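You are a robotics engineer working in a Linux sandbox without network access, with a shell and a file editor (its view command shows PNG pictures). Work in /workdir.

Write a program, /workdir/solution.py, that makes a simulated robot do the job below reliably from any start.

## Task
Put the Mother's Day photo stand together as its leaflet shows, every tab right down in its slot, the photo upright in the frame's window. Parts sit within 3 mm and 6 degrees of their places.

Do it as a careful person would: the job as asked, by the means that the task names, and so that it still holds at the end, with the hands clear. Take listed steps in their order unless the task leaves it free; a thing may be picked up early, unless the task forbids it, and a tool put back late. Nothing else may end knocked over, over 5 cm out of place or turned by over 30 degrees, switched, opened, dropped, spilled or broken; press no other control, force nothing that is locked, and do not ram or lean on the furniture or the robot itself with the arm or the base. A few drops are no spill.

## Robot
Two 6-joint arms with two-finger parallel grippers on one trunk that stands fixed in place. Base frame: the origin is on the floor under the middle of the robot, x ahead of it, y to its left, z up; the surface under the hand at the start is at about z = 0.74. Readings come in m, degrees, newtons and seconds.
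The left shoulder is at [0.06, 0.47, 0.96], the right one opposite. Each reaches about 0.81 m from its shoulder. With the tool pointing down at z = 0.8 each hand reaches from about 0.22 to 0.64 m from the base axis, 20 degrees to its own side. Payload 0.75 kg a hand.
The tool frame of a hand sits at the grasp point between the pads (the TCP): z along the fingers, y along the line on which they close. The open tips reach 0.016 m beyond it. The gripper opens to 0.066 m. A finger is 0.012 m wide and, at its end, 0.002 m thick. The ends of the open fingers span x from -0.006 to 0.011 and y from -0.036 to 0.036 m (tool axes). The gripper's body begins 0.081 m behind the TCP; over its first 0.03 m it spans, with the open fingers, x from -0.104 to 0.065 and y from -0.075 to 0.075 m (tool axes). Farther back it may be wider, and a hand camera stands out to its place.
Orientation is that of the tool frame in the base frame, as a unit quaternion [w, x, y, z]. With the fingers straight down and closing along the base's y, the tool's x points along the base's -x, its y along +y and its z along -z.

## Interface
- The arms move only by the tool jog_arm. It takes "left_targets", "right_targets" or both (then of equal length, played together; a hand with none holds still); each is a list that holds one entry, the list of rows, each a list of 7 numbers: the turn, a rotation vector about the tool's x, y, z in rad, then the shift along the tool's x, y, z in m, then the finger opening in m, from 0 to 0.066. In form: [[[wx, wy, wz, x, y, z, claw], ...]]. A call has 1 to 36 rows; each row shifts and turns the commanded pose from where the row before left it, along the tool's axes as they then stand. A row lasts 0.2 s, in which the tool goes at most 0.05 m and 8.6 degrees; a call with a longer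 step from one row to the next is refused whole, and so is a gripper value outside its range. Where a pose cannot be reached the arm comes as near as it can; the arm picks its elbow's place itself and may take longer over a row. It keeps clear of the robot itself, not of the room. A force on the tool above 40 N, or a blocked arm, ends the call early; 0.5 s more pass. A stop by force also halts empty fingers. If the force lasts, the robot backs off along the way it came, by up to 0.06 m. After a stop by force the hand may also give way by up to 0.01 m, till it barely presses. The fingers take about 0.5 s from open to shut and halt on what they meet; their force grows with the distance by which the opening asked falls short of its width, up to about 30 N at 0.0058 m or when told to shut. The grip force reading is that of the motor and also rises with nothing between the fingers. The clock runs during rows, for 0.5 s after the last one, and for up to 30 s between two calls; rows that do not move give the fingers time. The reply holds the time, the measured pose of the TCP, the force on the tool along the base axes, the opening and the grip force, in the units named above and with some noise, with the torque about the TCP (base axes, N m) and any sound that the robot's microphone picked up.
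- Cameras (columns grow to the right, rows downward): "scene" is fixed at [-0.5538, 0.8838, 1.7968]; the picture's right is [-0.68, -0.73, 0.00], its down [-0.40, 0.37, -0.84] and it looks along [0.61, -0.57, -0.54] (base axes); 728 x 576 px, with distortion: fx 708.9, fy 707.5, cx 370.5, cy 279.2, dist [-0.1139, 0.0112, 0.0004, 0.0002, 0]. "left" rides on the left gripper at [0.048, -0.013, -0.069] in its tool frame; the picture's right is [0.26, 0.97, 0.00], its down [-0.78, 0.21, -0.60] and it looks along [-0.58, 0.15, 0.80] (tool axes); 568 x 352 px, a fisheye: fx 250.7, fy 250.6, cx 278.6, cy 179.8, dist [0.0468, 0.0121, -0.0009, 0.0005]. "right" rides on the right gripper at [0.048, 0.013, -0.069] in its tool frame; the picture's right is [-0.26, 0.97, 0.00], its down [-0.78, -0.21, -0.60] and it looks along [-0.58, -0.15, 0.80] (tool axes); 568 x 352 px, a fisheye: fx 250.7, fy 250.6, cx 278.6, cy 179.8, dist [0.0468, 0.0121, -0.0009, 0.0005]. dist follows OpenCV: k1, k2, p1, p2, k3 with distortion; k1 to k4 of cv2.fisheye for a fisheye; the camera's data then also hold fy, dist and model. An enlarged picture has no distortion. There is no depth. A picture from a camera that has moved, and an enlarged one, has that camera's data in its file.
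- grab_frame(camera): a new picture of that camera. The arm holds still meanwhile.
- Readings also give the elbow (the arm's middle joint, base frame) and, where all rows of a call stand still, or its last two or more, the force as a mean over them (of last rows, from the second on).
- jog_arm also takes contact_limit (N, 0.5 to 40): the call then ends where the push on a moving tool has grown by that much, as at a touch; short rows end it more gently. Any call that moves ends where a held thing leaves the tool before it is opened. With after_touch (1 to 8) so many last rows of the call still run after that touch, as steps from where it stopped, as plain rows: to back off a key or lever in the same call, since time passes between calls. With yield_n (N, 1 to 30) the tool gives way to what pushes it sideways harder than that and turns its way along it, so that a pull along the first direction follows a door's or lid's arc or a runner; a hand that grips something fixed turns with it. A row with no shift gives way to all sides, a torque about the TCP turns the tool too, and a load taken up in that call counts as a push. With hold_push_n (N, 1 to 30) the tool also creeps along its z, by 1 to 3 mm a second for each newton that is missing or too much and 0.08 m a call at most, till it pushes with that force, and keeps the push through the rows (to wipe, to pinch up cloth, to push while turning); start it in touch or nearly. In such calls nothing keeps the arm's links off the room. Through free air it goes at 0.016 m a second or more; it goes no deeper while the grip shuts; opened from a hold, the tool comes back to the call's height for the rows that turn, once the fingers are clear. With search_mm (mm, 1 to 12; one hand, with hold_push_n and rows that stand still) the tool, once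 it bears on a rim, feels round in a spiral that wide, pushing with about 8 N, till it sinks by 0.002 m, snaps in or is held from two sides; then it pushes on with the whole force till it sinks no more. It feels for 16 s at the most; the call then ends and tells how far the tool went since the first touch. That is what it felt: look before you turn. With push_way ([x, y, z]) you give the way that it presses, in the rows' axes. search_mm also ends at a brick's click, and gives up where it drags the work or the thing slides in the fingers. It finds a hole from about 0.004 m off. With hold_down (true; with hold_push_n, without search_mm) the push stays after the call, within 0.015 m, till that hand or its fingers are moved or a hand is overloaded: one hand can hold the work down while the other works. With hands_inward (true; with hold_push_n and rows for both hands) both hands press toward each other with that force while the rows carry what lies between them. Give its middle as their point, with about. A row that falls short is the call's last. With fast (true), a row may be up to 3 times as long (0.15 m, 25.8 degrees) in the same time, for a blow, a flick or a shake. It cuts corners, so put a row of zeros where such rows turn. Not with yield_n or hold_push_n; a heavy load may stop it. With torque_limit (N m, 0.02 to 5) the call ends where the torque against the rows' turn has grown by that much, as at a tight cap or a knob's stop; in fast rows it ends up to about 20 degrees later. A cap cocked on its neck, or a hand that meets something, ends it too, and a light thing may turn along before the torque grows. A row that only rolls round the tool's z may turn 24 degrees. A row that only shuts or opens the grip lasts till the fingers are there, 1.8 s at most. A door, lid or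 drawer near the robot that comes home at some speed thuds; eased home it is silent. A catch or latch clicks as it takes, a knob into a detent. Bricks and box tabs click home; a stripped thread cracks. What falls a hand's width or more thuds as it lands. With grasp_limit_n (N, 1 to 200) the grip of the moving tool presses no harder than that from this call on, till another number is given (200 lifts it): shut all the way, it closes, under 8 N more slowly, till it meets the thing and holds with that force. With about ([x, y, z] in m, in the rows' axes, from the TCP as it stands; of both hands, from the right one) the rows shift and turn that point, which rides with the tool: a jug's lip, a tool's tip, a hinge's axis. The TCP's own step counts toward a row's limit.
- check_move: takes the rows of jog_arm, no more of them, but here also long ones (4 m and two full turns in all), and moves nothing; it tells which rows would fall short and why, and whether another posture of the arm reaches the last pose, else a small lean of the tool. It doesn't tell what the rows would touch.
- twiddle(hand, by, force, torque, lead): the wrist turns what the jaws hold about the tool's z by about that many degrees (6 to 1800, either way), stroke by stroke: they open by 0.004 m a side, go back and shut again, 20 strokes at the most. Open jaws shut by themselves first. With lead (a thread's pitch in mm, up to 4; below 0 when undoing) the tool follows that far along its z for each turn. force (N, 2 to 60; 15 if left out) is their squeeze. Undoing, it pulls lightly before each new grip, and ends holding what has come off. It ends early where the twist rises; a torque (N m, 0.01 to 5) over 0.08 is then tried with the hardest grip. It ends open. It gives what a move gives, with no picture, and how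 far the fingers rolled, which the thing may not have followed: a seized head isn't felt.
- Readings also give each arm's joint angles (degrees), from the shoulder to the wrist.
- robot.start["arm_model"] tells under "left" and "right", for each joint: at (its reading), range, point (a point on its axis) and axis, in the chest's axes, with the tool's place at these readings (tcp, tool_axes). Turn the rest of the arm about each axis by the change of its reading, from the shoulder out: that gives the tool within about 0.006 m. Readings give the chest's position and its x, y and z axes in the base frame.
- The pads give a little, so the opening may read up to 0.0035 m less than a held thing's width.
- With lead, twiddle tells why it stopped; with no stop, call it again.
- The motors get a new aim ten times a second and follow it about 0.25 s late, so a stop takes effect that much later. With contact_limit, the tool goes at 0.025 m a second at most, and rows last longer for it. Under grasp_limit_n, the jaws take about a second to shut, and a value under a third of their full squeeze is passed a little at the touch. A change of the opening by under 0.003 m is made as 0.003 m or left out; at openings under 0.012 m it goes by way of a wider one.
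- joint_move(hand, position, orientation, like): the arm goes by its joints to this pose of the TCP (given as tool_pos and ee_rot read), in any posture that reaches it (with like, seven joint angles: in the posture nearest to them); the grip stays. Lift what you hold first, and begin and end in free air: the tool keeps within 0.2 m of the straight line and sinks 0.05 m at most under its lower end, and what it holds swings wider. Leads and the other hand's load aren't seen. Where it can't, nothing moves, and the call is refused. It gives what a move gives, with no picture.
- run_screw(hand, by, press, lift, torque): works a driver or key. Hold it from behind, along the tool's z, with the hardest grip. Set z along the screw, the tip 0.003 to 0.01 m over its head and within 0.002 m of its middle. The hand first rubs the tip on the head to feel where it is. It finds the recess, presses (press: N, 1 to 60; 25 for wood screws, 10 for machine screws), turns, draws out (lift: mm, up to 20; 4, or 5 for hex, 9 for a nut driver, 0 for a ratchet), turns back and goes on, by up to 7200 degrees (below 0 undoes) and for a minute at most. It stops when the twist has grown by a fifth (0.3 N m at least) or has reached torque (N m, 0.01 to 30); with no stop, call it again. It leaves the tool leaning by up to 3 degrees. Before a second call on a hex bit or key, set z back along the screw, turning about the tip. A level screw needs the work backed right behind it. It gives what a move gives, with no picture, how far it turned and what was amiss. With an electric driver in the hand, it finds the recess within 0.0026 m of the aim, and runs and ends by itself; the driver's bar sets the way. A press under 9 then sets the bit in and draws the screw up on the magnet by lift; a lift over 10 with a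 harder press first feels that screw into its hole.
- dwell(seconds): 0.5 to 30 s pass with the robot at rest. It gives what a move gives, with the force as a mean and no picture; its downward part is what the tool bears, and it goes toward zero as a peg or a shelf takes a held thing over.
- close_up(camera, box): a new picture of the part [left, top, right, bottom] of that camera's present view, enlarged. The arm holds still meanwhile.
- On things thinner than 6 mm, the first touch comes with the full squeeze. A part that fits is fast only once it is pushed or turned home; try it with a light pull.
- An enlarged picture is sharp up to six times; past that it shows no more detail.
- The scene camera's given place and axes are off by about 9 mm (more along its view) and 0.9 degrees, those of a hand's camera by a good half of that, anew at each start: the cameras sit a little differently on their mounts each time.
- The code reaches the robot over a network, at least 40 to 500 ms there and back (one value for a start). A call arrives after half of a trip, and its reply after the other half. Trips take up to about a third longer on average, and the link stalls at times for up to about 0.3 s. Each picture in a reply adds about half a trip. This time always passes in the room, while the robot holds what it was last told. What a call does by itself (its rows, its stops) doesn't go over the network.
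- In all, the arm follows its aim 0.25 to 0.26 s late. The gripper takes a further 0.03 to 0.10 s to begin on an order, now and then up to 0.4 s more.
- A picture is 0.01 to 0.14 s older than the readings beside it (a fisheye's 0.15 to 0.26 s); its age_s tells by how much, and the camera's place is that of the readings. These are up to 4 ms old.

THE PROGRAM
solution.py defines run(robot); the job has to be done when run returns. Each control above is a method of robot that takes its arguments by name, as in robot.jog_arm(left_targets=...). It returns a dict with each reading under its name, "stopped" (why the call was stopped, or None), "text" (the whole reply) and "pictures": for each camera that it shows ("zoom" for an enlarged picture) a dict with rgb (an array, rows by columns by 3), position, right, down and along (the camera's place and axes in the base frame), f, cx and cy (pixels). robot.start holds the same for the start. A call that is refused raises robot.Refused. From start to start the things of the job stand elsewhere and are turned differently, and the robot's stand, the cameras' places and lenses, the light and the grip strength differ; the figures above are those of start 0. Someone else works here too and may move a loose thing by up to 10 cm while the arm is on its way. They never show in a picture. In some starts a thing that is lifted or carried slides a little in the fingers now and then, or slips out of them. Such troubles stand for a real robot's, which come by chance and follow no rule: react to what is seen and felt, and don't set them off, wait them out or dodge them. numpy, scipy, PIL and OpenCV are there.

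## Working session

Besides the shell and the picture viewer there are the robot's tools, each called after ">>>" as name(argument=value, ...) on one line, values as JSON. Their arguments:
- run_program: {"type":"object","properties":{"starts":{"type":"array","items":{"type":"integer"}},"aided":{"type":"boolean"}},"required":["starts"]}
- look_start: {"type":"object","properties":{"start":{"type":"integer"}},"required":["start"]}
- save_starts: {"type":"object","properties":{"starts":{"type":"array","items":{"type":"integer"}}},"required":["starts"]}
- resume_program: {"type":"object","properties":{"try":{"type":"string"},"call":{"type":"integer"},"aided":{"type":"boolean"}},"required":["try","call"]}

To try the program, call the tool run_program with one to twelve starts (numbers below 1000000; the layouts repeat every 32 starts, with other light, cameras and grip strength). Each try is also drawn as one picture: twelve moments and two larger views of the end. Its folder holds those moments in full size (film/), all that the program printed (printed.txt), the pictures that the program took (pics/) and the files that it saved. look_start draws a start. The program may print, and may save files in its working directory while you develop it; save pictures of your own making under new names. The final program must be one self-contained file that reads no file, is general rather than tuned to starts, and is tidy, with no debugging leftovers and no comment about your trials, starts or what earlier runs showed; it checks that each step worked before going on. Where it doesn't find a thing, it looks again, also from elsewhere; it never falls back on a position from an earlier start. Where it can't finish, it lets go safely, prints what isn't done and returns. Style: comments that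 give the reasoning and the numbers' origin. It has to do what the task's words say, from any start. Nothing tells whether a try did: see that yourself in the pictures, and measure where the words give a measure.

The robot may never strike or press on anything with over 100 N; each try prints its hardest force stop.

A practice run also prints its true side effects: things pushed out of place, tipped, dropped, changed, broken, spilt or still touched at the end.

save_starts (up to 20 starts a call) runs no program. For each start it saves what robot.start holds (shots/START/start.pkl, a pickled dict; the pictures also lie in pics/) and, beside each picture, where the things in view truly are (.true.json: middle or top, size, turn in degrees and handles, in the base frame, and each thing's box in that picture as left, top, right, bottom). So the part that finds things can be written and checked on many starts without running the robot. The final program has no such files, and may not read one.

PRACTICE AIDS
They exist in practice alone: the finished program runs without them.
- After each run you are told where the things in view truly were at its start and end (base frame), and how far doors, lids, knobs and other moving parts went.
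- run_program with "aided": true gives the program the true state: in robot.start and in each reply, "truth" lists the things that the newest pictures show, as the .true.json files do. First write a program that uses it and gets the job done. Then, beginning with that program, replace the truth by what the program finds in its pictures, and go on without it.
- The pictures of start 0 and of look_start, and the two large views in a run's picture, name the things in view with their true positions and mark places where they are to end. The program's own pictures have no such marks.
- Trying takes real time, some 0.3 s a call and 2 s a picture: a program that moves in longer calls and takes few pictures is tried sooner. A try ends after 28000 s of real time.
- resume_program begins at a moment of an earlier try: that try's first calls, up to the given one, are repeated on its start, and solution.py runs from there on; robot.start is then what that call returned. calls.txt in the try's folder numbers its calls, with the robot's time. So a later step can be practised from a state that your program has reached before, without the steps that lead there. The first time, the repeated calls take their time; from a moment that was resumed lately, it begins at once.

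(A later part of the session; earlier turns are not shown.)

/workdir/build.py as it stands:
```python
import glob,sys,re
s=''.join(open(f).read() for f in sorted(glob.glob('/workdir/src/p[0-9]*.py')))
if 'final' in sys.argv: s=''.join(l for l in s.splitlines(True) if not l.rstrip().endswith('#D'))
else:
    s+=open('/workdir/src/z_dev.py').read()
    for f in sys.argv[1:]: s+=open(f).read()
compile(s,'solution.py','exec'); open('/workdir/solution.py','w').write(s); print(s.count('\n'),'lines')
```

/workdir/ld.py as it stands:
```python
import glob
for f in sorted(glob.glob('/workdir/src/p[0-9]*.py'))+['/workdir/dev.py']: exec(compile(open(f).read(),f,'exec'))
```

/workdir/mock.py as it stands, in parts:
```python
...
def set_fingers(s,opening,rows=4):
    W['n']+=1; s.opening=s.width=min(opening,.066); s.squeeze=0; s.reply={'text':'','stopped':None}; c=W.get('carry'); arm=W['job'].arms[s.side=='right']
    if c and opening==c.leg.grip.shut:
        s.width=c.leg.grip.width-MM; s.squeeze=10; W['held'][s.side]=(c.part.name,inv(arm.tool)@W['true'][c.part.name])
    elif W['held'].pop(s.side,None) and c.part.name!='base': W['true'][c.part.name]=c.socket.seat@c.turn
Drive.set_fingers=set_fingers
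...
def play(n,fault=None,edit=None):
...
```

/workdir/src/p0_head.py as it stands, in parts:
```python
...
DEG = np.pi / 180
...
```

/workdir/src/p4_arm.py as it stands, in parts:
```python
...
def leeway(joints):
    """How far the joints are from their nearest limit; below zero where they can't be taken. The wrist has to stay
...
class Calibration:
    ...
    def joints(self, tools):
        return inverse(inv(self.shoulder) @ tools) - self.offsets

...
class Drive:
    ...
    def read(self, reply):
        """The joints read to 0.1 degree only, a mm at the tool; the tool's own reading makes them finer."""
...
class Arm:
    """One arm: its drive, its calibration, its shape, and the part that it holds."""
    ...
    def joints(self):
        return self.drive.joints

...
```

```bash
cd /workdir && sed -n 1560,2191p solution.py | cut -c1-130 | head -330
```

```text
    def robot_parts(self, arm):
        """What the arm's camera may see of the robot."""
        return arm.bodies()[:4] + self.other(arm).bodies()

    def scenery(self):
        return self.things() + [arm.held for arm in self.arms if arm.held]

    def find_camera(self, view, landmarks, doubt):
        """Corrects the view's pose. Right fits find some 90 % of the edges, wrong ones under 50 %."""
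        fit = Fit([view], landmarks, self.scenery(), view.pose, doubt)
        if fit.share < 0.55:
            return None
        view.pose = inv(fit.moved) @ view.pose
        return fit

    def survey(self):
        """Looks the table over with both hands, in the postures about which their calibration knows least."""
        views = [self.look(arm) for arm in self.arms]
        for arm in self.arms:
            self.park(self.other(arm))
            for x, y in SURVEY[arm.side]:
                places = viewpoints(arm, spot(x, y, MAT_TOP)[:3, 3], (0.2, 0.36), (45, 90), self.random, 60)
                postures = [self.random.choice(postures) for _, postures in places]
                self.go(arm, sorted(postures, key=lambda joints: -np.linalg.det(arm.true.doubt(joints))), UNSEEN)
                views.append(self.look(arm))
        return views

    def find(self, parts, views, least=CLEAR, heights=(0,)):
        """Seeks the parts in these views, all over the table and at these heights above it. The likeliest sighting
        is given out first, so that no part is taken for another."""
        bodies = self.things()
        evidence = [Evidence(view, view.pictures[0], bodies) for view in views]
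        xs, ys = range(-250, 300, 8), range(-620, 600, 8)
        places = lattice(xs, ys, 0, [0])
        above = Z * 8  # so high that the rays are as good as plumb
        rays = unit(places[:, :3, 3] + Z * MAT_TOP * MM - above)
        places[:, :3, 3] = above + rays * cast(BOARD + ROOM[:1] + [self.base], above, rays)[0][:, None]
        places = places.reshape(len(xs), len(ys), 4, 4)
        found = [(*sighting, kind) for kind in dict.fromkeys(part.kind for part in parts) for height in heights
                 for sighting in sightings(kind, evidence, bodies, shift(Z * height) @ places)]
        for merit, at, kind in sorted(found, key=lambda sighting: -sighting[0]):
            missing = [part for part in parts if part.kind is kind and not part.known]
            if missing and merit > least and all(norm(part.middle - apply(at, kind.middle)) > 0.014
                                                for part in self.parts if part.known):
                missing[0].put(at)
                missing[0].known = True

    def guests(self, host):
        return [part for part in self.parts if part.socket and part.socket.host is host]

    def load_of(self, part):
        """The parts that sit in a part, those that sit in these, and so on."""
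        return sum(map(self.load_of, self.guests(part)), self.guests(part))

    def landmarks(self, body):
        """What tells where a body is. The base has few edges across its length, so what stands in it counts too."""
        return BOARD if body is MAT else [body] + self.guests(body) * (body is self.base)

    def move(self, part, by):
        """Notes that a part has moved, and its load with it."""
        for each in part, *self.load_of(part):
            each.put(motion(step_of(by @ each.pose)))  # rounding errors must not build up

    def measure(self, part, views, doubt, frame=None):
        """Fits the part's pose to the views, from a guess with this doubt in this frame (else the board's axes at
        the part's origin). Tells whether the part was seen there, or gives None if it would be hidden."""
        held, frame = frame is not None, shift(part.pose[:3, 3]) if frame is None else frame
        if part.kind.round:  # its spin doesn't show
            axis = part.pose[:3, 2] @ frame[:3, :3]
            across = np.eye(3) - 0.99 * np.outer(axis, axis)
            doubt = doubt.copy()
            doubt[:3, :3] = across @ doubt[:3, :3] @ across
        fit = Fit(views, self.landmarks(part), self.scenery(), frame, doubt, spacing=5)
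        seen = bool(fit.share > (0.45 if part.kind.round else 0.55)) if fit.count > 12 else None
        # One picture alone tells too little of the distance for a part that is about to go in.
        seen = seen and not (held and any(len(edges.hit) >= 12 and edges.hit.mean() < 0.2 for edges in fit.edges))
        if seen:
            self.move(part, fit.moved)
        return seen

    def find_base(self, views, doubt):
        """Tells whether the base shows, and notes where it has slid to. A low view shows little of the board and may
        be some mm off, so each is then made true at the base."""
        seen = self.measure(self.base, views, doubt)
        for view in views if seen else ():
            self.find_camera(view, self.landmarks(self.base), spread(0.03, 2))
        return seen

    def watch(self, arm, sets, more, unlike=(), heights=(8, 60)):
        """Brings the arm's camera to where it sees most of each of these sets of points. One picture tells distance
        to a few mm only, so a further one should look across the lines of sight of the views that it is `unlike`."""
        target, bodies, rated = np.vstack(sets).mean(0), self.scenery() + self.other(arm).bodies(), []
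        for place, postures in viewpoints(arm, target, (0.13, 0.36), heights, self.random, 200):
            merit = 3 * np.mean([np.sqrt(in_sight(place, points, bodies).mean()) for points in sets])
            merit -= 2 * norm(place - target)
            merit += 3 * min([0.75] + [norm(np.cross(unit(view.pose[:3, 3] - target), unit(place - target)))
                                       for view in unlike])
            rated += [(merit - 0.4 * sweep(joints, arm.joints), joints) for joints in postures]
        self.go(arm, [joints for _, joints in sorted(rated, key=lambda pair: -pair[0])], more)

    def look_round(self, points, count=3):
        """Views of some points from several sides, by the nearer hand."""
        arm, views = min(self.arms, key=lambda arm: norm(arm.true.shoulder[:3, 3] - points.mean(0))), []
        self.park(self.other(arm))
        for _ in range(count):
            self.watch(arm, [points[::len(points) // 40 + 1]], UNSEEN, views, (15, 85))
            views.append(self.look(arm, np.r_[points, points.mean(0) + np.r_[np.eye(3), -np.eye(3)] * 0.045]))
        return views

    def fills_window(self, photo):
        """Down in its pocket the photo shows no edge. Its grass then fills the foot of the window, and has far less
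        blue in it than the frame's back or the photo's white border."""
        points = apply(photo.pose, np.array([(-1.3, y, 14) for y in range(-4, 22, 2)]) * MM)
        view, = self.look_round(points, 1)
        picture = view.pictures[-1]
        tones = tone(picture.sample(picture.project(apply(inv(view.pose), points))[None]))[0] - picture.tint
        return np.median(tones[:, 2]) < -0.2

    def stands_in(self, part, socket, views):
        """Fits the part to the views at whatever depth in a socket suits them best, and tells whether it is there."""
        others = [body for body in self.scenery() if body is not part]
        guesses = [socket.pose(sunk) for sunk in np.arange(socket.depth, 0, -0.006)]
        best = max((Fit(views, [Body(part.name, part.shape, at)], others, at, IN_SOCKET, spacing=5) for at in guesses),
                   key=lambda fit: fit.found - fit.count / 2)
        part.put(best.moved @ best.frame)
        return bool(self.measure(part, views, IN_SOCKET))

    def seek(self, part, at):
        """Looks for a part about a pose: in a socket there, or else lying loose."""
        part.put(at)
        part.known = True  # the hands keep off the place meanwhile
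        part.settle()
        if part.kind is PHOTO and part.socket is part.home and self.fills_window(part):
            return
        views = self.look_round(apply(at, part.shape.dots))
        self.find_base(views, level_spread(1.5, 3))
        # Roses creep, so loose neighbours are sought anew as well.
        near = [other for other in self.parts[1:] if other is not part and other.known and not other.socket
                and norm(other.middle - part.middle) < 0.09]
        if not any(self.stands_in(part, socket, views) for socket in dict.fromkeys(part.visited)
                   if socket.depth and norm(socket.seat[:2, 3] - at[:2, 3]) < 0.03):
            for each in part, *near:
                each.known, each.socket = False, None
            toppled = part.home in part.visited  # then it may lean on the stand
            self.find([part, *near], views, heights=(0, 0.02, 0.04, 0.06, 0.08) if toppled else (0,))
            for other in near:
                other.known = True

    def locate(self, part):
        """Makes sure of where a part is: it looks where the part should be, then where it has been, then everywhere."""
        places = []
        for at in [part.pose] * part.known + [socket.seat for socket in part.visited[:-3:-1]]:
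            if all(norm(at[:3, 3] - place) > 0.04 for place in places):
                places.append(at[:3, 3])
                self.seek(part, at)
                if part.known:
                    return part.settle()
        self.find([part], self.survey(), FAINT)
        raise Trouble(f"the {part.name} is {'elsewhere' if part.known else 'nowhere to be seen'}")

    def inspect(self):
        """Looks the stand over: where the base is, and whether each part still sits in its place."""
        base, standing = self.base, [part for part in self.parts[1:] if part.socket is part.home]
        views = self.look_round(np.vstack([apply(part.pose, part.shape.corners) for part in (base, *standing)]))
        if not self.find_base(views, level_spread(5, 8)):
            evidence = [Evidence(view, view.pictures[0], BOARD + self.room) for view in views]
            poses = base.pose @ lattice(range(-110, 111, 10), range(-110, 111, 10), 0, range(-30, 31, 10))
            best = poses[sum(seen.score(base.shape, poses) for seen in evidence).argmax()]
            self.move(base, best @ inv(base.pose))
            if not self.find_base(views, level_spread(5, 8)):
                raise Trouble('the base is not to be seen')
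        for part in standing:
            # It was measured closely when it went in. Views of the whole stand only tell that it is still there.
            fit = Fit(views, [part], self.scenery(), part.pose, IN_SOCKET, spacing=5)
            if part.kind is not PHOTO and (fit.found < 0.35 * (fit.count - 20) or norm(fit.step[3:]) > 4 * MM):
                part.socket = None


# ---------------------------------------------------------------- the job

class Carry:
    """Does one leg of a plan."""

    def __init__(self, bench, part, leg):
        self.bench, self.part, self.kind, self.leg = bench, part, part.kind, leg
        self.arm, self.watcher = leg.arm, bench.other(leg.arm)
        self.source, self.bloom = part.socket or Socket(MAT, part.pose), None
        self.head_for(leg.socket, leg.end)

    def head_for(self, socket, station):
        self.socket, self.station, self.turn = socket, station, station.turn @ inv(self.leg.start.turn)
        self.depth, self.watching = min(self.kind.carry, socket.depth), False

    def do(self):
        self.approach()
        try:
            self.grasp()
            self.arm.glide(shift(Z * self.kind.rise) @ self.arm.tool, step=0.004)
            self.check_hold()
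            self.put()
        except Trouble:
            for grip in self.kind.grips:  # so that the next plan differs
                grip.cost += 2 * (grip.tool[:3, 2] @ self.leg.grip.tool[:3, 2] > np.cos(10 * DEG))
            self.back_out()
            raise

    def approach(self):
        bench, part, arm, start = self.bench, self.part, self.arm, self.leg.start
        bench.park(self.watcher)
        if clearance(arm.bodies(opening=WIDE_OPEN)[:4], bench.obstacles(arm)) < 5 * MM:
            bench.park(arm)
        for opening in WIDE_OPEN, start.opening:  # the fingers go by whole mm, and small changes are left out
            arm.drive.set_fingers(opening, 1)
        bench.go_to(arm, shift(start.away) @ part.pose @ start.turn @ self.leg.grip.tool)
        views = [bench.look(arm)]
        if self.source.host is not MAT:
            bench.measure(bench.base, views, level_spread(1.5, 3))
        seen = bench.measure(part, views, spread(1.5, 0.3) if part.socket else level_spread(3, 2))
        # From here the fingers hide much of it, so the doubt is acted on only once.
        part.doubted, part.socket = seen is False and not part.doubted, None
        if part.doubted:
            raise Trouble(f'the {part.name} is not where it was')

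    def descend(self):
        """Brings the open fingers round the part. Where there is little room, one may land on top of it instead."""
        start = self.leg.start
        goal = self.part.pose @ start.turn @ self.leg.grip.tool
        for _ in range(4):
            for share in 0.7, 0.4, 0:  # each stage teaches the drive its lags for the next
                self.arm.glide(shift(start.away * share) @ goal, touching=not share)
            if norm((self.arm.tool - goal)[:3, 3]) < 3 * MM:
                return
        raise Trouble(f'the fingers do not get round the {self.part.name}')

    def grasp(self):
        part, arm, start, grip = self.part, self.arm, self.leg.start, self.leg.grip
        part.visited.append(self.source)
        self.descend()
        self.shut()
        # The pads centre and square the part; only its turn and shift along them stay.
        tip = start.turn @ grip.tool @ shift(FINGERTIP)
        off = step_of(inv(arm.tool @ shift(FINGERTIP)) @ part.pose @ tip) * (0, 1, 0, 1, 0, 1)
        arm.held, arm.hold = part, shift(FINGERTIP) @ motion(off) @ inv(tip)

    def shut(self):
        drive, grip = self.arm.drive, self.leg.grip
        if grip.light:
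            drive.pinch(grip.shut)
        else:
            drive.set_fingers(grip.shut)
            self.check_hold()

    def holding(self):
        """Empty fingers either meet, or get to the opening asked and press on nothing. A light grip is lost in the
        motor's friction, though, so then the hand's own camera has to tell."""
        drive, grip = self.arm.drive, self.leg.grip
        if grip.light:
            self.bloom = Bloom(self.arm, self.bench.look(self.arm))
            return self.bloom.shows()
        return drive.squeeze > 1.2 and max(grip.width - 6 * MM, 0.5 * MM) < drive.width < grip.width + 2.5 * MM

    def check_hold(self):
        if not self.holding():
            raise Trouble(f'the {self.part.name} is not between the fingers')

    def aim(self, sunk, aside=0.0, lean=0.0):
        """The tool's pose that has the part so deep in the socket."""
        return shift(-X * aside) @ self.socket.pose(sunk) @ pose(rot(X * lean)) @ self.turn @ inv(self.arm.hold)

    def miss(self):
        """The part's turn and shift from where it is about to go in."""
        if self.arm.held:
            self.part.put(self.arm.tool @ self.arm.hold)
        return step_of(inv(self.socket.pose()) @ self.part.pose @ inv(self.turn))

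    def sunk(self):
        return -self.miss()[5]

    def astray(self):
        return norm(self.miss()[3:5])

    def views(self):
        """The watcher's views of the part's lower end and of the socket, from two sides."""
        bench, part, arm, mouth, views = self.bench, self.part, self.arm, self.socket.pose(), []
        self.miss()
        end = part.shape.dots[part.shape.dots[:, 2] < 0.012]
        end = end[::len(end) // 20 + 1]
        shown = np.r_[apply(part.pose, part.shape.corners.clip(None, (1, 1, 0.075))),
                      mouth[:3, 3] + np.r_[np.eye(3), -np.eye(3)] * 0.025]
        for _ in range(2):
            if views or not self.watching:
                last = self.aim(self.depth)
                ahead = arm.bodies(arm.reach(shift(self.station.away) @ last)) + arm.bodies(arm.reach(last))
                bench.watch(self.watcher, [apply(part.pose, end), apply(mouth, end * (1, 1, 0))], ahead, views)
                self.watching = True
            views.append(bench.look(self.watcher, shown))
        return views

    def sight(self):
        """Measures the part against what it goes into, and tells whether both were seen."""
        bench, part, arm, host = self.bench, self.part, self.arm, self.socket.host
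        views = self.views()
        if host is not MAT:
            bench.measure(bench.base, views, level_spread(1.5, 3))
        if host not in (MAT, bench.base):
            bench.measure(host, views, spread(1, 0.4))
        # A low view shows little of the board and may be some mm off, so each is made true right at the socket.
        seen = all([bench.find_camera(view, bench.landmarks(host), spread(0.03, 2)) for view in views])
        close = [View(view.pictures[1:], view.pose, view.robot_parts) for view in views]
        for view in close:
            bench.find_camera(view, BOARD if host is MAT else [host], spread(0.03, 0.3))
        if arm.held:
            sway = 1.5 if self.kind.round else 0.5  # flat faces square a part in the pads
            doubt = spread(np.array([sway, 3, sway]), np.array([2, 0.7, 2]))
            roll = arm.hold[:3, 0] * 5 * DEG * (self.kind is LETTER_O)  # but a ring rolls between them
            doubt[:3, :3] += np.outer(roll, roll)
            found = any(bench.measure(part, close, doubt * wider, arm.tool @ shift(FINGERTIP)) for wider in (1, 8))
            arm.hold = inv(arm.tool) @ part.pose
        else:
            found = bench.measure(part, close, IN_SOCKET)
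        return seen and found

    def lower(self, aim, step=0.0015):
        """Goes down onto whatever is there, and tells whether the part has kept its place in the fingers. A rose
        slides up between them rather than hold the hand back."""
        arm, earlier = self.arm, self.bloom
        arm.glide(aim, step=step, touching=True)
        if not earlier:
            return True
```

```bash
cd /workdir && export OMP_NUM_THREADS=1 && sed -n 60,100p mock.py; V=1 python3 mock.py 211 2>&1 | grep -n -B4 -A4 "does not reach" | cut -c1-220
```

```text
def put(s):
    _put(s); j=s.bench
    if W['start']>=32 and s.socket.host is not MAT:
        by=j.base.pose@motion(W['rng'].normal((0,0,0,.6,.2,0),(0,0,.3,.7,.7,0))*UNITS)@inv(j.base.pose); j.move(j.base,by)
        for p in (j.base,*j.load_of(j.base)): W['true'][p.name]=by@W['true'][p.name]
Carry.put=put
Slide.release=sd
def play(n,fault=None,edit=None):
    NOTES.clear(); W.clear(); W.update(n=0,start=n,O=origin(n),held={},true={p.name:p.pose for p in truekit(n)},fault=fault); r=Fake(n%32); r.Refused=ZeroDivisionError; t0=time.time()
    if edit: edit(W['true'])
    out=[]; globals()['print']=(lambda *a,**k:out.append(' '.join(map(str,a)))) if not os.environ.get('V') else __builtins__.print
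    try: run(r)
    except Exception: out.append(traceback.format_exc()[-700:])
    del globals()['print']
    tr=[l.split(' ',2)[2] for l in NOTES if 'TROUBLE' in l]
    print(n,W['n'],f'{time.time()-t0:.0f}s',' '.join(out).replace('The photo stand is put together.','ok').split('Not in place')[0],{t:tr.count(t) for t in tr} or '',flush=True)
if __name__=='__main__':
    for n in map(int,sys.argv[1:]): play(n)
43-[419] room 11.70 [-0.  0.  0.]
44-[422] IN planter 1
45-[430] ADVANCE first short rose 
46-[441] PLAN first short rose 2.35 [('right', 0.018000000000000002, array([ 0.99,  0.  , -0.13]))]
47:[460] BACK OUT the right arm does not reach there
48:[470] TROUBLE the right arm does not reach there
49-[480] INSPECT []
50-[480] ADVANCE first short rose 
51-[489] PLAN first short rose 2.56 [('right', 0.018000000000000002, array([ 0.92,  0.  , -0.38]))]
52-[508] room 15.00 [0. 0. 0.]
--
63-[618] check True [-0. -0.  0.]
64-[619] IN tall rose 1
65-[639] INSPECT []
66-The photo stand is put together.
67:211 641 41s  {'the right arm does not reach there': 1}
```

```bash
cd /workdir && sed -n 1890,2191p solution.py | cut -c1-130
```

```text
        self.bloom = Bloom(arm, self.bench.look(arm))
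        risen = self.bloom.risen_since(earlier)
        arm.hold = arm.hold @ shift(Z * risen)
        return risen < 1.2 * MM

    def sink(self, depth, stride=0.0035):
        """Lowers the part stride by stride, as long as it follows. The soft joints then press with no more than
        1 to 2 N for each mm of the stride."""
        while (sunk := self.sunk()) < depth:
            # Pushing a tab sideways would only drag the base, but a stem is led toward the middle of its hole.
            aside = self.miss()[3:5] * (not self.leg.grip.light)
            aim = shift(self.socket.pose()[:3, :3] @ [*aside, -min(sunk + stride, depth + 0.004)]) @ self.aim(0)
            if not self.lower(aim, max(stride / 12, 0.0015)):
                return False
            if self.sunk() < sunk + MM and self.kind is PLANTER:
                # Its foot is a step narrower; rubbed round, it drops off that step.
                rounds = [shift([*way, 0]) @ aim for radius in (1, 2) for way in circle(radius * MM, 7)]
                self.arm.drive.follow(self.arm.reach(np.array(rounds + [aim])), None)
            if self.sunk() < sunk + MM:
                return False
        return True

    def peck(self):
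        """Tries the socket once. The hand lands some 0.6 mm off, anew each time, and a slot has 0.2 mm of play, so
        this takes a few goes."""
        # A wide tab goes in by one corner first, which then turns the rest into line.
        arm, lean = self.arm, 1.2 * DEG * (self.kind in (FRAME, PHOTO, CREST))
        arm.glide(self.aim(-0.004, lean=lean), step=0.002)
        kept = self.lower(self.aim(0.003, lean=lean))
        light = self.leg.grip.light
        inside = kept and self.sunk() > 0.5 * MM and self.astray() < 3 * MM and self.sink(0.004)
        if inside and (light or self.astray() > 2 * MM):
            # It may have swung aside in the fingers instead. A stem that stands on the rim is 1.3 mm off or more.
            inside = self.sight() and self.sunk() > 1.2 * MM and not (
                light and norm(apply(self.part.pose, Z * self.sunk()) - self.socket.pose()[:3, 3]) > 1.3 * MM)
        if not inside:
            self.swivel_back()
            arm.glide(shift(Z * (0.004 + max(self.sunk(), 0))) @ arm.tool, self.aim(-0.010), step=0.004)
        return inside

    def swivel_back(self):
        """Each miss may turn the part by some degrees between the pads, and the hand has to lean to make up for it.
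        So while the tab bears on the rim, the hand turns back to the grip that was planned."""
        arm, planned = self.arm, self.socket.pose() @ self.station.turn @ self.leg.grip.tool
        swivel = rotvec(inv(arm.tool) @ planned)[1]
        if abs(swivel) > 4 * DEG and not self.kind.round:
            back = shift(FINGERTIP) @ pose(rot(Y * swivel)) @ shift(-FINGERTIP)
            arm.glide(shift(-Z * 2 * MM) @ arm.tool @ back, step=0.0015, touching=True)
            arm.hold = inv(arm.tool) @ self.part.pose

    def has_room(self):
        """Whether palm and arm keep off everything, with the part as it now sits in the fingers."""
        bodies = self.arm.bodies(self.arm.reach(self.aim(self.depth)))[4:]
        return clearance(bodies, self.bench.things(), 0) > MM - PALM.margin

    def put(self):
        part, arm = self.part, self.arm
        self.bench.go_to(arm, self.aim(-0.025, 2 * self.kind.aside))
        arm.glide(self.aim(-0.012, self.kind.aside / 2), step=0.004)
        part.visited.append(self.socket)
        if self.depth:
            self.insert()
        else:
            arm.glide(self.aim(-0.004), step=0.002)
            arm.glide(self.aim(0), step=0.002, touching=True)
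        self.release()
        part.put(self.socket.seat @ self.turn)
        part.settle()  # for now, so that it goes along if the base is seen to have slid
        seen = False
        try:
            seen = self.depth and self.sight()
            part.settle()
        finally:
            part.socket = part.socket if seen else None

    def insert(self):
        for _ in range(30):
            self.check_hold()
            if not any(self.sight() and self.has_room() for _ in range(3)):
                raise Trouble(f'the {self.part.name} is not seen as it should sit over its place')
            slid = apply(self.leg.grip.tool, FINGERTIP)[2] - apply(inv(self.arm.hold), FINGERTIP)[2]
            if self.leg.grip.light and slid > 0.008:  # one more miss might lose it
                raise Trouble(f'the {self.part.name} has slid too far in the fingers')
            if self.peck():
                self.sink(self.depth - MM, 0.1)
                return
        raise Trouble(f'the {self.part.name} does not go in')

    def release(self):
        arm = self.arm
        arm.drive.relax()
        arm.drive.set_fingers(self.station.opening)
        arm.held = None
        arm.glide(shift(self.station.away) @ arm.tool, step=0.004)

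    def back_out(self):
        """After trouble: gets the open hand clear. If the part is still in the fingers, it is first put back or,
        failing that, tried once more where it was going."""
        arm = self.arm
        for place in (self.source, self.leg.start), (self.leg.socket, self.leg.end), None:
            if not (arm.held and self.holding()):
                self.miss()
                self.station = self.leg.start
                return self.release()
            if not place:
                return self.set_down()
            with contextlib.suppress(Trouble):
                if self.astray() < 0.03 and self.sunk() > -0.02:
                    arm.glide(shift(Z * (0.025 + self.sunk())) @ arm.tool, step=0.004)
                self.bench.park(self.watcher)
                self.head_for(*place)
                return self.put()

    def set_down(self):
        """The last resort: lowers the part till it all but touches whatever is under it, and lets go."""
        arm, obstacles = self.arm, self.bench.obstacles(self.arm)
        postures = arm.true.joints(line(arm.tool, shift(-Z * 0.4) @ arm.tool, step=0.003))
        path = itertools.takewhile(lambda joints: leeway(joints) > 0 and clearance(arm.loaded(joints), obstacles) > 0,
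                                   postures)
        with contextlib.suppress(Trouble):
            arm.drive.follow([arm.joints, *path], None)
        self.miss()
        self.release()


class Slide(Carry):
    """A leg on which the part stays on the table."""

    def ends(self):
        return [at @ station.turn @ self.leg.grip.tool
                for at, station in ((self.part.pose, self.leg.start), (self.socket.seat, self.leg.end))]

    def do(self):
        self.leg.start.opening = self.leg.end.opening = self.leg.grip.width + 5 * MM
        self.approach()
        try:
            self.descend()
            if self.kind not in BY_THE_STEM:
                self.shut()
            self.arm.glide(self.ends()[1], step=0.003, touching=True)
            self.bench.move(self.part, self.socket.seat @ inv(self.part.pose))
        finally:
            self.release()


class Job(Bench):
    """Chooses the moves and puts them in order."""

    def plan(self, part):
        obstacles = self.things(part)
        return Plan(part, stops_for(part, self.parts, obstacles), self.arms, obstacles)

    def plan_ahead(self, part, wait=False):
        """A plan for a part whose turn is still to come. Either it is set aside now, or it is left to `wait` till
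        the parts before it stand, which may then be some mm off."""
        turn, twins = self.parts.index(part), kit()
        for index, (twin, real) in enumerate(zip(twins, self.parts)):
            twin.put(twin.home.seat if 0 < index < turn else real.pose)
            twin.known = index != turn and (real.known or index < turn)
        later = BOARD + self.room + [twin for twin in twins if twin.known]
        off = [Body(twin.name, twin.shape, spot(6, y, 0) @ twin.pose) for twin in twins[1:turn] for y in (-6, 6)]
        first = later + off if wait else self.things(part)
        return Plan(twins[turn], stops_for(part, twins, first + later), self.arms, first, later, direct=wait)

    def slide(self, part, kind, goal, obstacles):
        """A way to slide the part to a pose with the grips of this kind, or None."""
        twin = Part(part.name, kind, Socket(MAT, goal), Socket(MAT, part.pose))
        for leg in Plan(twin, [], self.arms, obstacles).legs:
            move = Slide(self, part, leg)
            path = leg.arm.true.joints(line(*move.ends(), step=0.004))
            if leeway(path).min() > 0 and np.abs(np.diff(path, axis=0)).max(initial=0) < 20 * DEG and all(
                    clearance(leg.arm.bodies(joints, leg.grip.width + 5 * MM), obstacles, MM) > 0 for joints in path):
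                return move
        return None

    def nudge(self, part, planner):
        """A way to slide and turn a rose that can't be gripped as it lies, or None. Small moves are tried first."""
        start, kind, best = part.pose, BY_THE_STEM.get(part.kind), (np.inf, None)
        bloom = apply(start, part.kind.heart)
        # A finger may graze the mat's edge; that only leads it toward the stem.
        obstacles = [TRIMMED_MAT if body is MAT else body for body in self.things(part)]
        if not (kind and self.slide(part, kind, start, obstacles)):
            return None

        def room(at):
            return clearance([Body(part.name, part.shape, shift(Z * 2 * MM) @ at)], self.things(part), 0)

        def falls(by):  # off the mat's edge, if the slide ends a cm off
            underfoot = bloom * (1, 1, 0)
            return buried(underfoot + by + np.c_[circle(0.012, 8), np.zeros(8)]).min() < buried(underfoot)

        for size in np.linspace(0.3, 1, 240):
            step = self.random.uniform(-size, size, 6) * (0, 0, 80 * DEG, 0.06, 0.06, 0)
            step[3:] *= np.sign(step[3:] @ rot(step[:3] / 2) @ start[:3, 2])  # open fingers can't pull on the stem
            way = [shift(bloom) @ motion(step * share) @ shift(-bloom) @ start for share in np.linspace(0, 1, 9)]
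            if best[0] > 2 + 6 * size and not falls(step[3:]) and min(map(room, way)) > room(start) - MM:
                part.put(way[-1])
                cost = planner(part).cost
                part.put(start)
                if cost < best[0] and (move := self.slide(part, kind, way[-1], obstacles)):
                    best = cost, move
        return best[1]

    def next_move(self, part, planner):
        plan = planner(part)
        if plan.legs:
            return Carry(self, part, plan.legs[0])
        return self.draw_base(part) if part.socket else self.nudge(part, planner)

    def cornered(self, part):
        """Whether a loose part had better be moved into the open now, before the stand is in the way."""
        if not part.known or part.socket or part.tries > 5 or part.home in part.visited:
            return False
        waiting = self.plan_ahead(part, wait=True).cost
        return waiting > 3 and self.plan_ahead(part).cost + 0.5 <= waiting

    def choose(self, part, twin):
        """Of two like parts that lie loose, the one that is easier to get at goes first."""
        cost, poses = self.plan(part).cost, (part.pose, twin.pose)
        for order in poses[::-1], poses:
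            part.put(order[0])
            twin.put(order[1])
            if order is poses or self.plan(part).cost < cost - 2:
                return

    def draw_base(self, part):
        """A way to slide the base, by the rim of the planter's pocket, so that a part's place comes within reach, or
        None. It ends 3 cm from where it was found."""
        base, start, rated = self.base, self.base.pose, []
        standing = [body for body in self.things(base) if body.high[2] > (MAT_TOP + 1) * MM]
        beside = [body for body in standing if body not in self.load_of(base)]
        for place in circle(0.03, 16):
            by = shift([*(place - start[:2, 3]), 0])
            if place[0] < 0 and norm(by[:2, 3]) > 0.01:
                self.move(base, by)
                later = sum(min(self.plan_ahead(each, wait=True).cost, 15) for each in self.unfinished() if each.socket)
                rated.append((self.plan(part).cost + later - clearance([base], beside, 0.01) / (2 * MM), base.pose))
                self.move(base, inv(by))
        obstacles = standing + [Body('floor', base.shape, shift(-Z * POCKET * MM) @ start)]
        goals = [goal for cost, goal in sorted(rated, key=lambda pair: pair[0]) if cost < np.inf]
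        return next(filter(None, (self.slide(base, BASE_RIM, goal, obstacles) for goal in goals)), None)

    def unfinished(self):
        return [part for part in self.parts[1:] if part.socket is not part.home]

    def advance(self):
        """Makes one move, with the first part that isn't home unless a later one has to be set aside."""
        first, *later = self.unfinished()
        for twin in later:
            if twin.kind is first.kind and all(part.known and not part.visited for part in (first, twin)):
                self.choose(first, twin)
        part = next(filter(self.cornered, later), first)
        part.tries += 1
        if not part.socket:
            self.locate(part)
        if part.socket is not part.home:
            move = self.next_move(part, self.plan if part is first else self.plan_ahead)
            if move:
                move.do()
                if move.part is self.base:
                    self.inspect()
            elif part is first:
                raise Trouble(f'no grip was found that brings the {part.name} to its place')
            else:
                part.tries += 2  # it may be easier to get at once the racks are empty

    def assemble(self):
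        self.find_room()
        for least in CLEAR, FAINT:
            if missing := [part for part in self.parts if not part.known]:
                self.find(missing, self.survey(), least)
        failures = 0
        for _ in range(60):  # about three times the moves that it takes
            try:
                if failures:
                    self.inspect()
                self.advance()
                if not self.unfinished():
                    self.inspect()
                failures = 0
            except Trouble:
                failures += 1
                if failures == 8:
                    raise
            if not self.unfinished():
                return
        raise Trouble('the parts do not stay in their places')


def run(robot):
    job = Job(robot)
    try:
        job.assemble()
    except (Trouble, robot.Refused) as trouble:
        print(f'Stopped, because {trouble}.')
    for arm in job.arms:
        try:
            job.park(arm)
        except (Trouble, robot.Refused) as trouble:
            print(f'Not drawn back, because {trouble}.')
    left = [part.name for part in job.unfinished()]
    print(f"Not in place: {', '.join(left)}." if left else 'The photo stand is put together.')
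```

```bash
cd /workdir && grep -n "def reach" -A32 solution.py | head -80; grep -n "LEANS" solution.py; grep -n "def leeway" -A14 solution.py; grep -n "def go_to" -A22 solution.py; grep -n "    def go(" -A32 solution.py
```

```text
1207:    def reach(self, tools):
1208-        """The joints for these poses. A stretched arm has only a few mm to spare, and must not be stranded for
1209-        want of them, so where need be the hand leans a little about the end of what it holds."""
1210-        pivot = shift(self.hold[:3, 3] if self.held else FINGERTIP)
1211-        joints = self.true.joints(tools[..., None, :, :] @ pivot @ LEANS @ inv(pivot))
1212-        usable = leeway(joints) > -4 * DEG
1213-        if not usable.any(-1).all():
1214-            raise Trouble(f'the {self.side} arm does not reach there')
1215-        return np.take_along_axis(joints, usable.argmax(-1)[..., None, None], -2)[..., 0, :]
1216-
1217-    def glide(self, *tools, step=0.006, touching=False):
1218-        self.drive.follow(self.reach(line(self.tool, *tools, step=step)), None if touching else 0.08)
1219-
1220-    def caution(self, joints):
1221-        """How far to keep off things: the arm trails its path, and its calibration may be off."""
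1222-        return min(0.012 + 2 * np.sqrt(np.trace(self.true.doubt(joints)[3:, 3:])), 0.05)
1223-
1224-    def travel(self, stops):
1225-        """Runs the joints from each of these postures to the next, easing off and in."""
1226-        path = []
1227-        for start, end in zip(stops, stops[1:]):
1228-            count = int(sweep(start, end) / 0.03) + 3
1229-            path += [start + (end - start) * (1 - np.cos(np.pi * (i + 1) / count)) / 2 for i in range(count)]
1230-        self.drive.forget_posture()
1231-        self.drive.follow(path, 0.35)
1232-
1233-
1234-def hand_bodies(tool, opening):
1235-    fingers = [tool @ pose(np.diag([side, side, 1]), (FINGERTIP[0] * (1 - side), side * opening / 2, 0))
1236-               for side in (1, -1)]
1237-    return [Body('finger', shape, at) for shape in (FINGER_END, FINGER_ROOT) for at in fingers] + [
1238-        Body('palm', PALM, tool)]
1239-
--
1336:    def reach_costs(self, arm):
1337-        joints = arm.true.joints(np.array([self.tools, shift(Z * self.kind.rise) @ self.tools]))
1338-        room = leeway(joints).min(0)
1339-        outline = np.vstack([apply(body.pose, body.shape.corners) for body in hand_bodies(np.eye(4), 0.02)])
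1340-        lowest = (self.tools[..., 2, :3] @ outline.T).min(-1) + self.tools[..., 2, 3]
1341-        cost = (np.exp(-room.clip(0) / (5 * DEG)) + np.exp((30 * DEG - joints[0, ..., 2]) / (18 * DEG))
1342-                + 10 * self.tools[..., 2, 1] ** 2 + np.array([grip.cost for grip in self.kind.grips]) / 2)
1343-        return np.where((room > 0) & (lowest > TABLE_TOP * MM), cost, np.inf)
1344-
1345-    def cheapest(self):
1346-        first, last = self.links[0] + self.tolls, self.links[1] + self.tolls
1347-        first[:2] = last[:2] = np.inf
1348-        single, double = first + self.links[1], first[:, None] + self.links + last
1349-        cost, stops = min((self.links[0, 1] if self.direct else np.inf, ()), (single.min(), (single.argmin(),)),
1350-                          (double.min(), divmod(double.argmin(), len(first))))
1351-        entries = []
1352-        for ends in zip((0, *stops), (*stops, 1)) if np.isfinite(cost) else ():
1353-            grip, arm = divmod(self.best[list(ends)].sum(0).argmin(), len(self.arms))
1354-            entries += [(place, self.costs[place, :, grip, arm].argmin(), grip, arm) for place in ends]
1355-        return cost, entries
1356-
1357-    def check(self, entry):
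1358-        """Adds the cost of scant room, and chooses the opening that leaves the fingers most on both sides."""
1359-        place, turn, grip, arm = entry
1360-        tool, width, obstacles = self.tools[entry[:3]], self.kind.grips[grip].width, self.obstacles[place]
1361-        part = [Body('part', self.kind.shape, self.places[place] @ self.kind.turns[turn])]
1362-        room, opening = -1, width
1363-        if clearance(hand_bodies(tool, width + 3 * MM), part + obstacles, 0) >= 0:
1364-            room, opening = max((clearance(hand_bodies(tool, opening), obstacles, (opening - width) / 2), opening)
1365-                                for opening in np.minimum(width + np.array([4, 7, 10, 13]) * MM, WIDE_OPEN))
1366-
1367-        def gap(by, most, bodies):
1368-            joints = self.arms[arm].true.joints(shift(by) @ tool)
963:LEANS = np.array([pose(rot([*way, 0])) for size in np.arange(0, 4.1, 0.25) for way in circle(size * DEG, 12)])
1211:        joints = self.true.joints(tools[..., None, :, :] @ pivot @ LEANS @ inv(pivot))
1016:def leeway(joints):
1017-    """How far the joints are from their nearest limit; below zero where they can't be taken. The wrist has to stay
1018-    0.18 m off the waist's axis, too, or the arm folds up against the trunk."""
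1019-    shoulder, elbow = joints[..., 1], joints[..., 2]
1020-    out = UPPER_ARM[0] * np.cos(shoulder) + UPPER_ARM[2] * np.sin(shoulder) + FOREARM * np.sin(shoulder + elbow)
1021-    room = np.minimum(joints - LOWEST, HIGHEST - joints).min(-1)
1022-    return np.nan_to_num(np.minimum(room, (out - 0.18) / FOREARM), nan=-1)
1023-
1024-
1025-def camera_pose(picture):
1026-    axes = np.c_[picture['right'], picture['down'], picture['along']]
1027-    return pose(Rotation.from_matrix(axes).as_matrix(), picture['position'])
1028-
1029-
1030-class Calibration:
1507:    def go_to(self, arm, tool):
1508-        stops = route(arm, arm.reach(tool), self.obstacles(arm))
1509-        if not stops:
1510-            raise Trouble(f'the {arm.side} arm has no free way')
1511-        arm.travel(stops)
1512-
1513-    def park(self, arm):
1514-        if sweep(arm.joints, PARKED) > 0.05:
1515-            self.go(arm, [PARKED])
1516-
1517-    def find_room(self):
1518-        """Finds the board and the leaflet, to a few cm, with the scene camera."""
1519-        data = self.robot.start['pictures']['scene']
1520-        robot_parts = self.arms[0].bodies() + self.arms[1].bodies() + self.room[-1:]
1521-        for _ in range(3):
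1522-            view = View([Picture(data)], camera_pose(data), robot_parts)
1523-            seen = find_board(view, self.parts)
1524-            if seen:
1525-                board = view.pose @ inv(seen.pose)  # any tilt in this is the camera's
1526-                self.place_robot(pose(rot(rotvec(board) * Z), apply(board, Z * MAT_TOP * MM) * (1, 1, 0)))
1527-                self.room += find_leaflet([seen], self.things())
1528-                return
1529-            data = self.robot.grab_frame(camera='scene')['pictures']['scene']
1494:    def go(self, arm, postures, more=()):
1495-        """Takes the first of the postures that has room and a free way to it. `more` is space to keep out of, or to
1496-        get out of."""
1497-        obstacles = self.obstacles(arm)
1498-        roomy = (joints for joints in postures
1499-                 if clearance(arm.loaded(joints), obstacles + list(more), 0.1) > arm.caution(joints))
1500-        obstacles += [body for body in more if clearance(arm.loaded(arm.joints), [body]) > 0.01]
1501-        for joints in itertools.islice(roomy, 8):
1502-            stops = route(arm, joints, obstacles)
1503-            if stops:
1504-                return arm.travel(stops)
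1505-        raise Trouble(f'the {arm.side} arm has no free way')
1506-
1507-    def go_to(self, arm, tool):
1508-        stops = route(arm, arm.reach(tool), self.obstacles(arm))
1509-        if not stops:
1510-            raise Trouble(f'the {arm.side} arm has no free way')
1511-        arm.travel(stops)
1512-
1513-    def park(self, arm):
1514-        if sweep(arm.joints, PARKED) > 0.05:
1515-            self.go(arm, [PARKED])
1516-
1517-    def find_room(self):
1518-        """Finds the board and the leaflet, to a few cm, with the scene camera."""
1519-        data = self.robot.start['pictures']['scene']
1520-        robot_parts = self.arms[0].bodies() + self.arms[1].bodies() + self.room[-1:]
1521-        for _ in range(3):
1522-            view = View([Picture(data)], camera_pose(data), robot_parts)
1523-            seen = find_board(view, self.parts)
1524-            if seen:
1525-                board = view.pose @ inv(seen.pose)  # any tilt in this is the camera's
1526-                self.place_robot(pose(rot(rotvec(board) * Z), apply(board, Z * MAT_TOP * MM) * (1, 1, 0)))
```

```bash
cd /workdir && export OMP_NUM_THREADS=1 && cat > k32.py <<'E'
import sys
a=sys.argv[1:]; sys.argv=sys.argv[:1]
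exec(open('mock.py').read())
_r=Arm.reach
def r(s,*x,**k):
    try: return _r(s,*x,**k)
    except Trouble:
        st=traceback.extract_stack()
        sys.stderr.write(' > '.join(f'{f.name}:{f.lineno}' for f in st[-7:-1])+'\n')
        T=np.array(x[0]).reshape(-1,4,4)
        J=s.true.joints(T)
        sys.stderr.write(f'{W["carry"].part.name} {(s.joints/DEG).round(1)} -> {(J[-1]/DEG).round(1)} leeway {(leeway(J)/DEG).round(1)}\n')
        raise
Arm.reach=r
for n in a: play(int(n))
E
(python3 k32.py 211 > o1 2>&1 &); python3 k32.py 212 213 > o2 2>&1; cat o1 o2 | cut -c1-250
```

```text
do:24 > put:61 > put:227 > insert:244 > <genexpr>:244 > has_room:217
first short rose [ 64.2  55.1  77.8 -88.3  78.  136.1] -> [25.4  nan  nan  nan  nan  nan] leeway [-57.3]
211 641 41s ok {'the right arm does not reach there': 1}
do:24 > put:61 > put:227 > insert:244 > <genexpr>:244 > has_room:217
first short rose [ 56.1  38.9 106.9 -90.4  67.  145.3] -> [17. nan nan nan nan nan] leeway [-57.3]
212 641 39s ok {'the right arm does not reach there': 1}
do:24 > put:61 > put:227 > insert:244 > <genexpr>:244 > has_room:217
first short rose [  50.7   33.9  112.1 -141.1   36.1  -23.1] -> [37.1  nan  nan  nan  nan  nan] leeway [-57.3]
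213 666 41s ok {'the right arm does not reach there': 1}
```

```bash
cd /workdir && grep -n "^def stops_for" -A42 solution.py; sed -n 1296,1335p solution.py
```

```text
1406:def stops_for(part, parts, obstacles):
1407-    """Where a part can be left for a moment: in an empty slot that fits or, if it is loose, in the open on the mat."""
1408-    spare = {STRUT: [('dress', 90), ('dress', -90)], LETTER_O: [('right', 0)], LETTER_M: [('right', 0)]}
1409-    spare = [slot(parts[0], *place) for place in spare.get(part.kind, [])]
1410-    stops = [stop for stop in spare if all(norm(other.pose[:2, 3] - stop.pose()[:2, 3]) > 0.01 for other in parts)]
1411-    standing = [body for body in obstacles if body.high[2] > (MAT_TOP + 1) * MM]
1412-    points = np.array(list(itertools.product(range(-160, -95, 15), range(-300, 301, 15), [MAT_TOP + 5]))) * MM
1413-    room = np.min([body.shape.distance(apply(inv(body.pose), points)) for body in standing], 0)
1414-    for _ in range(3):
1415-        index = (room.clip(0, 0.065) - np.abs(points[:, 1]) / 10).argmax()
1416-        if not part.socket and room[index] > norm(part.shape.high - part.shape.low) / 2 + 5 * MM:
1417-            for rest, yaw in itertools.product(part.kind.rests, range(0, 360, 360 if part.kind is HAT else 30)):
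1418-                lying = pose(rot(Z * yaw * DEG)) @ rest
1419-                middle = apply(lying, part.kind.middle)
1420-                stops.append(Socket(MAT, shift([*(points[index] - middle)[:2], MAT_TOP * MM]) @ lying))
1421-        room[norm(points - points[index]) < 0.07] = -1
1422-    return stops
1423-
1424-
1425-# ---------------------------------------------------------------- looking
1426-
1427-PARKED = np.array([0, -25, 115, 0, 70, 0]) * DEG  # drawn in and high up, beside the mat
1428-
1429-UNSEEN = [Body('loose parts', ROOM[0].shape, shift(Z * 0.09))]  # a rose on end is that high
1430-
1431-IN_SOCKET = spread(1.5, np.array([0.4, 0.4, 2]))  # the doubt about a part that stands in a socket
1432-
1433-CLEAR, FAINT = 0.1, 0.005  # merits of a sighting; a faint one is worth a closer look if there is no other
1434-
1435-# Places (x, y) that each hand looks at in turn. The first ones have many edges round them.
1436-SURVEY = {'left': [(0, 60), (-40, 200), (-60, 0), (70, 130), (-140, 120), (70, 20), (-130, 300), (-20, -60)],
1437-          'right': [(0, -100), (-50, -230), (-60, -20), (70, -130), (-140, -150), (40, -360), (-130, -370), (-20, 50)]}
1438-
1439-
1440-class Bloom:
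1441-    """The rose in a hand's fingers, as that hand's own camera shows it. Points are in the tool's frame."""
1442-
1443-    def __init__(self, arm, view):
1444-        self.arm, self.picture = arm, view.pictures[0]
1445-
1446-    def colours(self, points):
1447-        return self.picture.sample(self.picture.project(apply(inv(self.arm.true.lens), points)))
1448-
        self.turn, self.opening, self.away = turn, opening, away


class Leg:
    """One pick and put."""

    def __init__(self, arm, grip, socket, start, end):
        self.arm, self.grip, self.socket, self.start, self.end = arm, grip, socket, start, end


class Plan:
    """The cheapest way to bring a part home: directly, or by way of one or two stops at which it is gripped anew,
    since no one grip or arm serves for every pair of places.

    `costs` holds a cost for each place, turn of the part, grip and arm. At first it tells only of reach. The
    slower check for room is made just for the entries of the cheapest way, till that way holds good."""

    def __init__(self, part, stops, arms, obstacles, later=None, direct=True):
        """The obstacles may be others `later`, when the part goes home. Unless `direct`, it has to make a stop."""
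        kind = part.kind
        self.kind, self.arms, self.sockets = kind, arms, [None, part.home, *stops]
        self.obstacles = [obstacles, later or obstacles] + [obstacles + (later or [])] * len(stops)
        self.places = np.array([part.pose] + [socket.pose(kind.carry) for socket in self.sockets[1:]])
        self.tools = (self.places[:, None] @ kind.turns)[:, :, None] @ np.array([grip.tool for grip in kind.grips])
        self.costs = np.stack([self.reach_costs(arm) for arm in arms], -1)
        self.stations = {}
        # A further stop costs about as much as an awkward grip, and one in a slot twice that.
        self.tolls = np.array([0, 0] + [3 if stop.depth else 1.5 for stop in stops])
        self.direct = direct
        self.best = self.costs.min(1).reshape(len(self.places), -1)
        self.links = np.array([(self.best + row).min(1) for row in self.best])
        while True:
            self.cost, entries = self.cheapest()
            unchecked = [entry for entry in entries if entry not in self.stations]
            if not unchecked:
                break
            self.check(min(unchecked))
        self.legs = [Leg(arms[put[3]], kind.grips[put[2]], self.sockets[put[0]],
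                         self.stations[pick], self.stations[put]) for pick, put in zip(entries[::2], entries[1::2])]
```

```bash
cd /workdir && export OMP_NUM_THREADS=1 && sed -i "s/W\['true'\]\[c.part.name\]=c.socket.seat@c.turn/W['true'][c.part.name]=c.socket.seat@(np.eye(4) if c.socket.depth else c.turn)/" mock.py && (python3 mock.py 211 207 > o1 2>&1 &); python3 mock.py 212 213 208 > o2 2>&1; cat o1 o2 | cut -c1-250; python3 build.py final; cp solution.py final_042.py; rm -rf bak_src_042; cp -r src bak_src_042; grep -n "#D\|note(\|checkpoint\|truth\|open(" solution.py
```

```text
211 594 39s ok 
207 627 62s ok {'slide tall rose [ 163. -251.]': 1}
212 564 33s ok 
213 620 39s ok 
208 676 77s ok {'slide base [-17. -25.]': 1, 'the right arm has no free way': 1}
2191 lines
```

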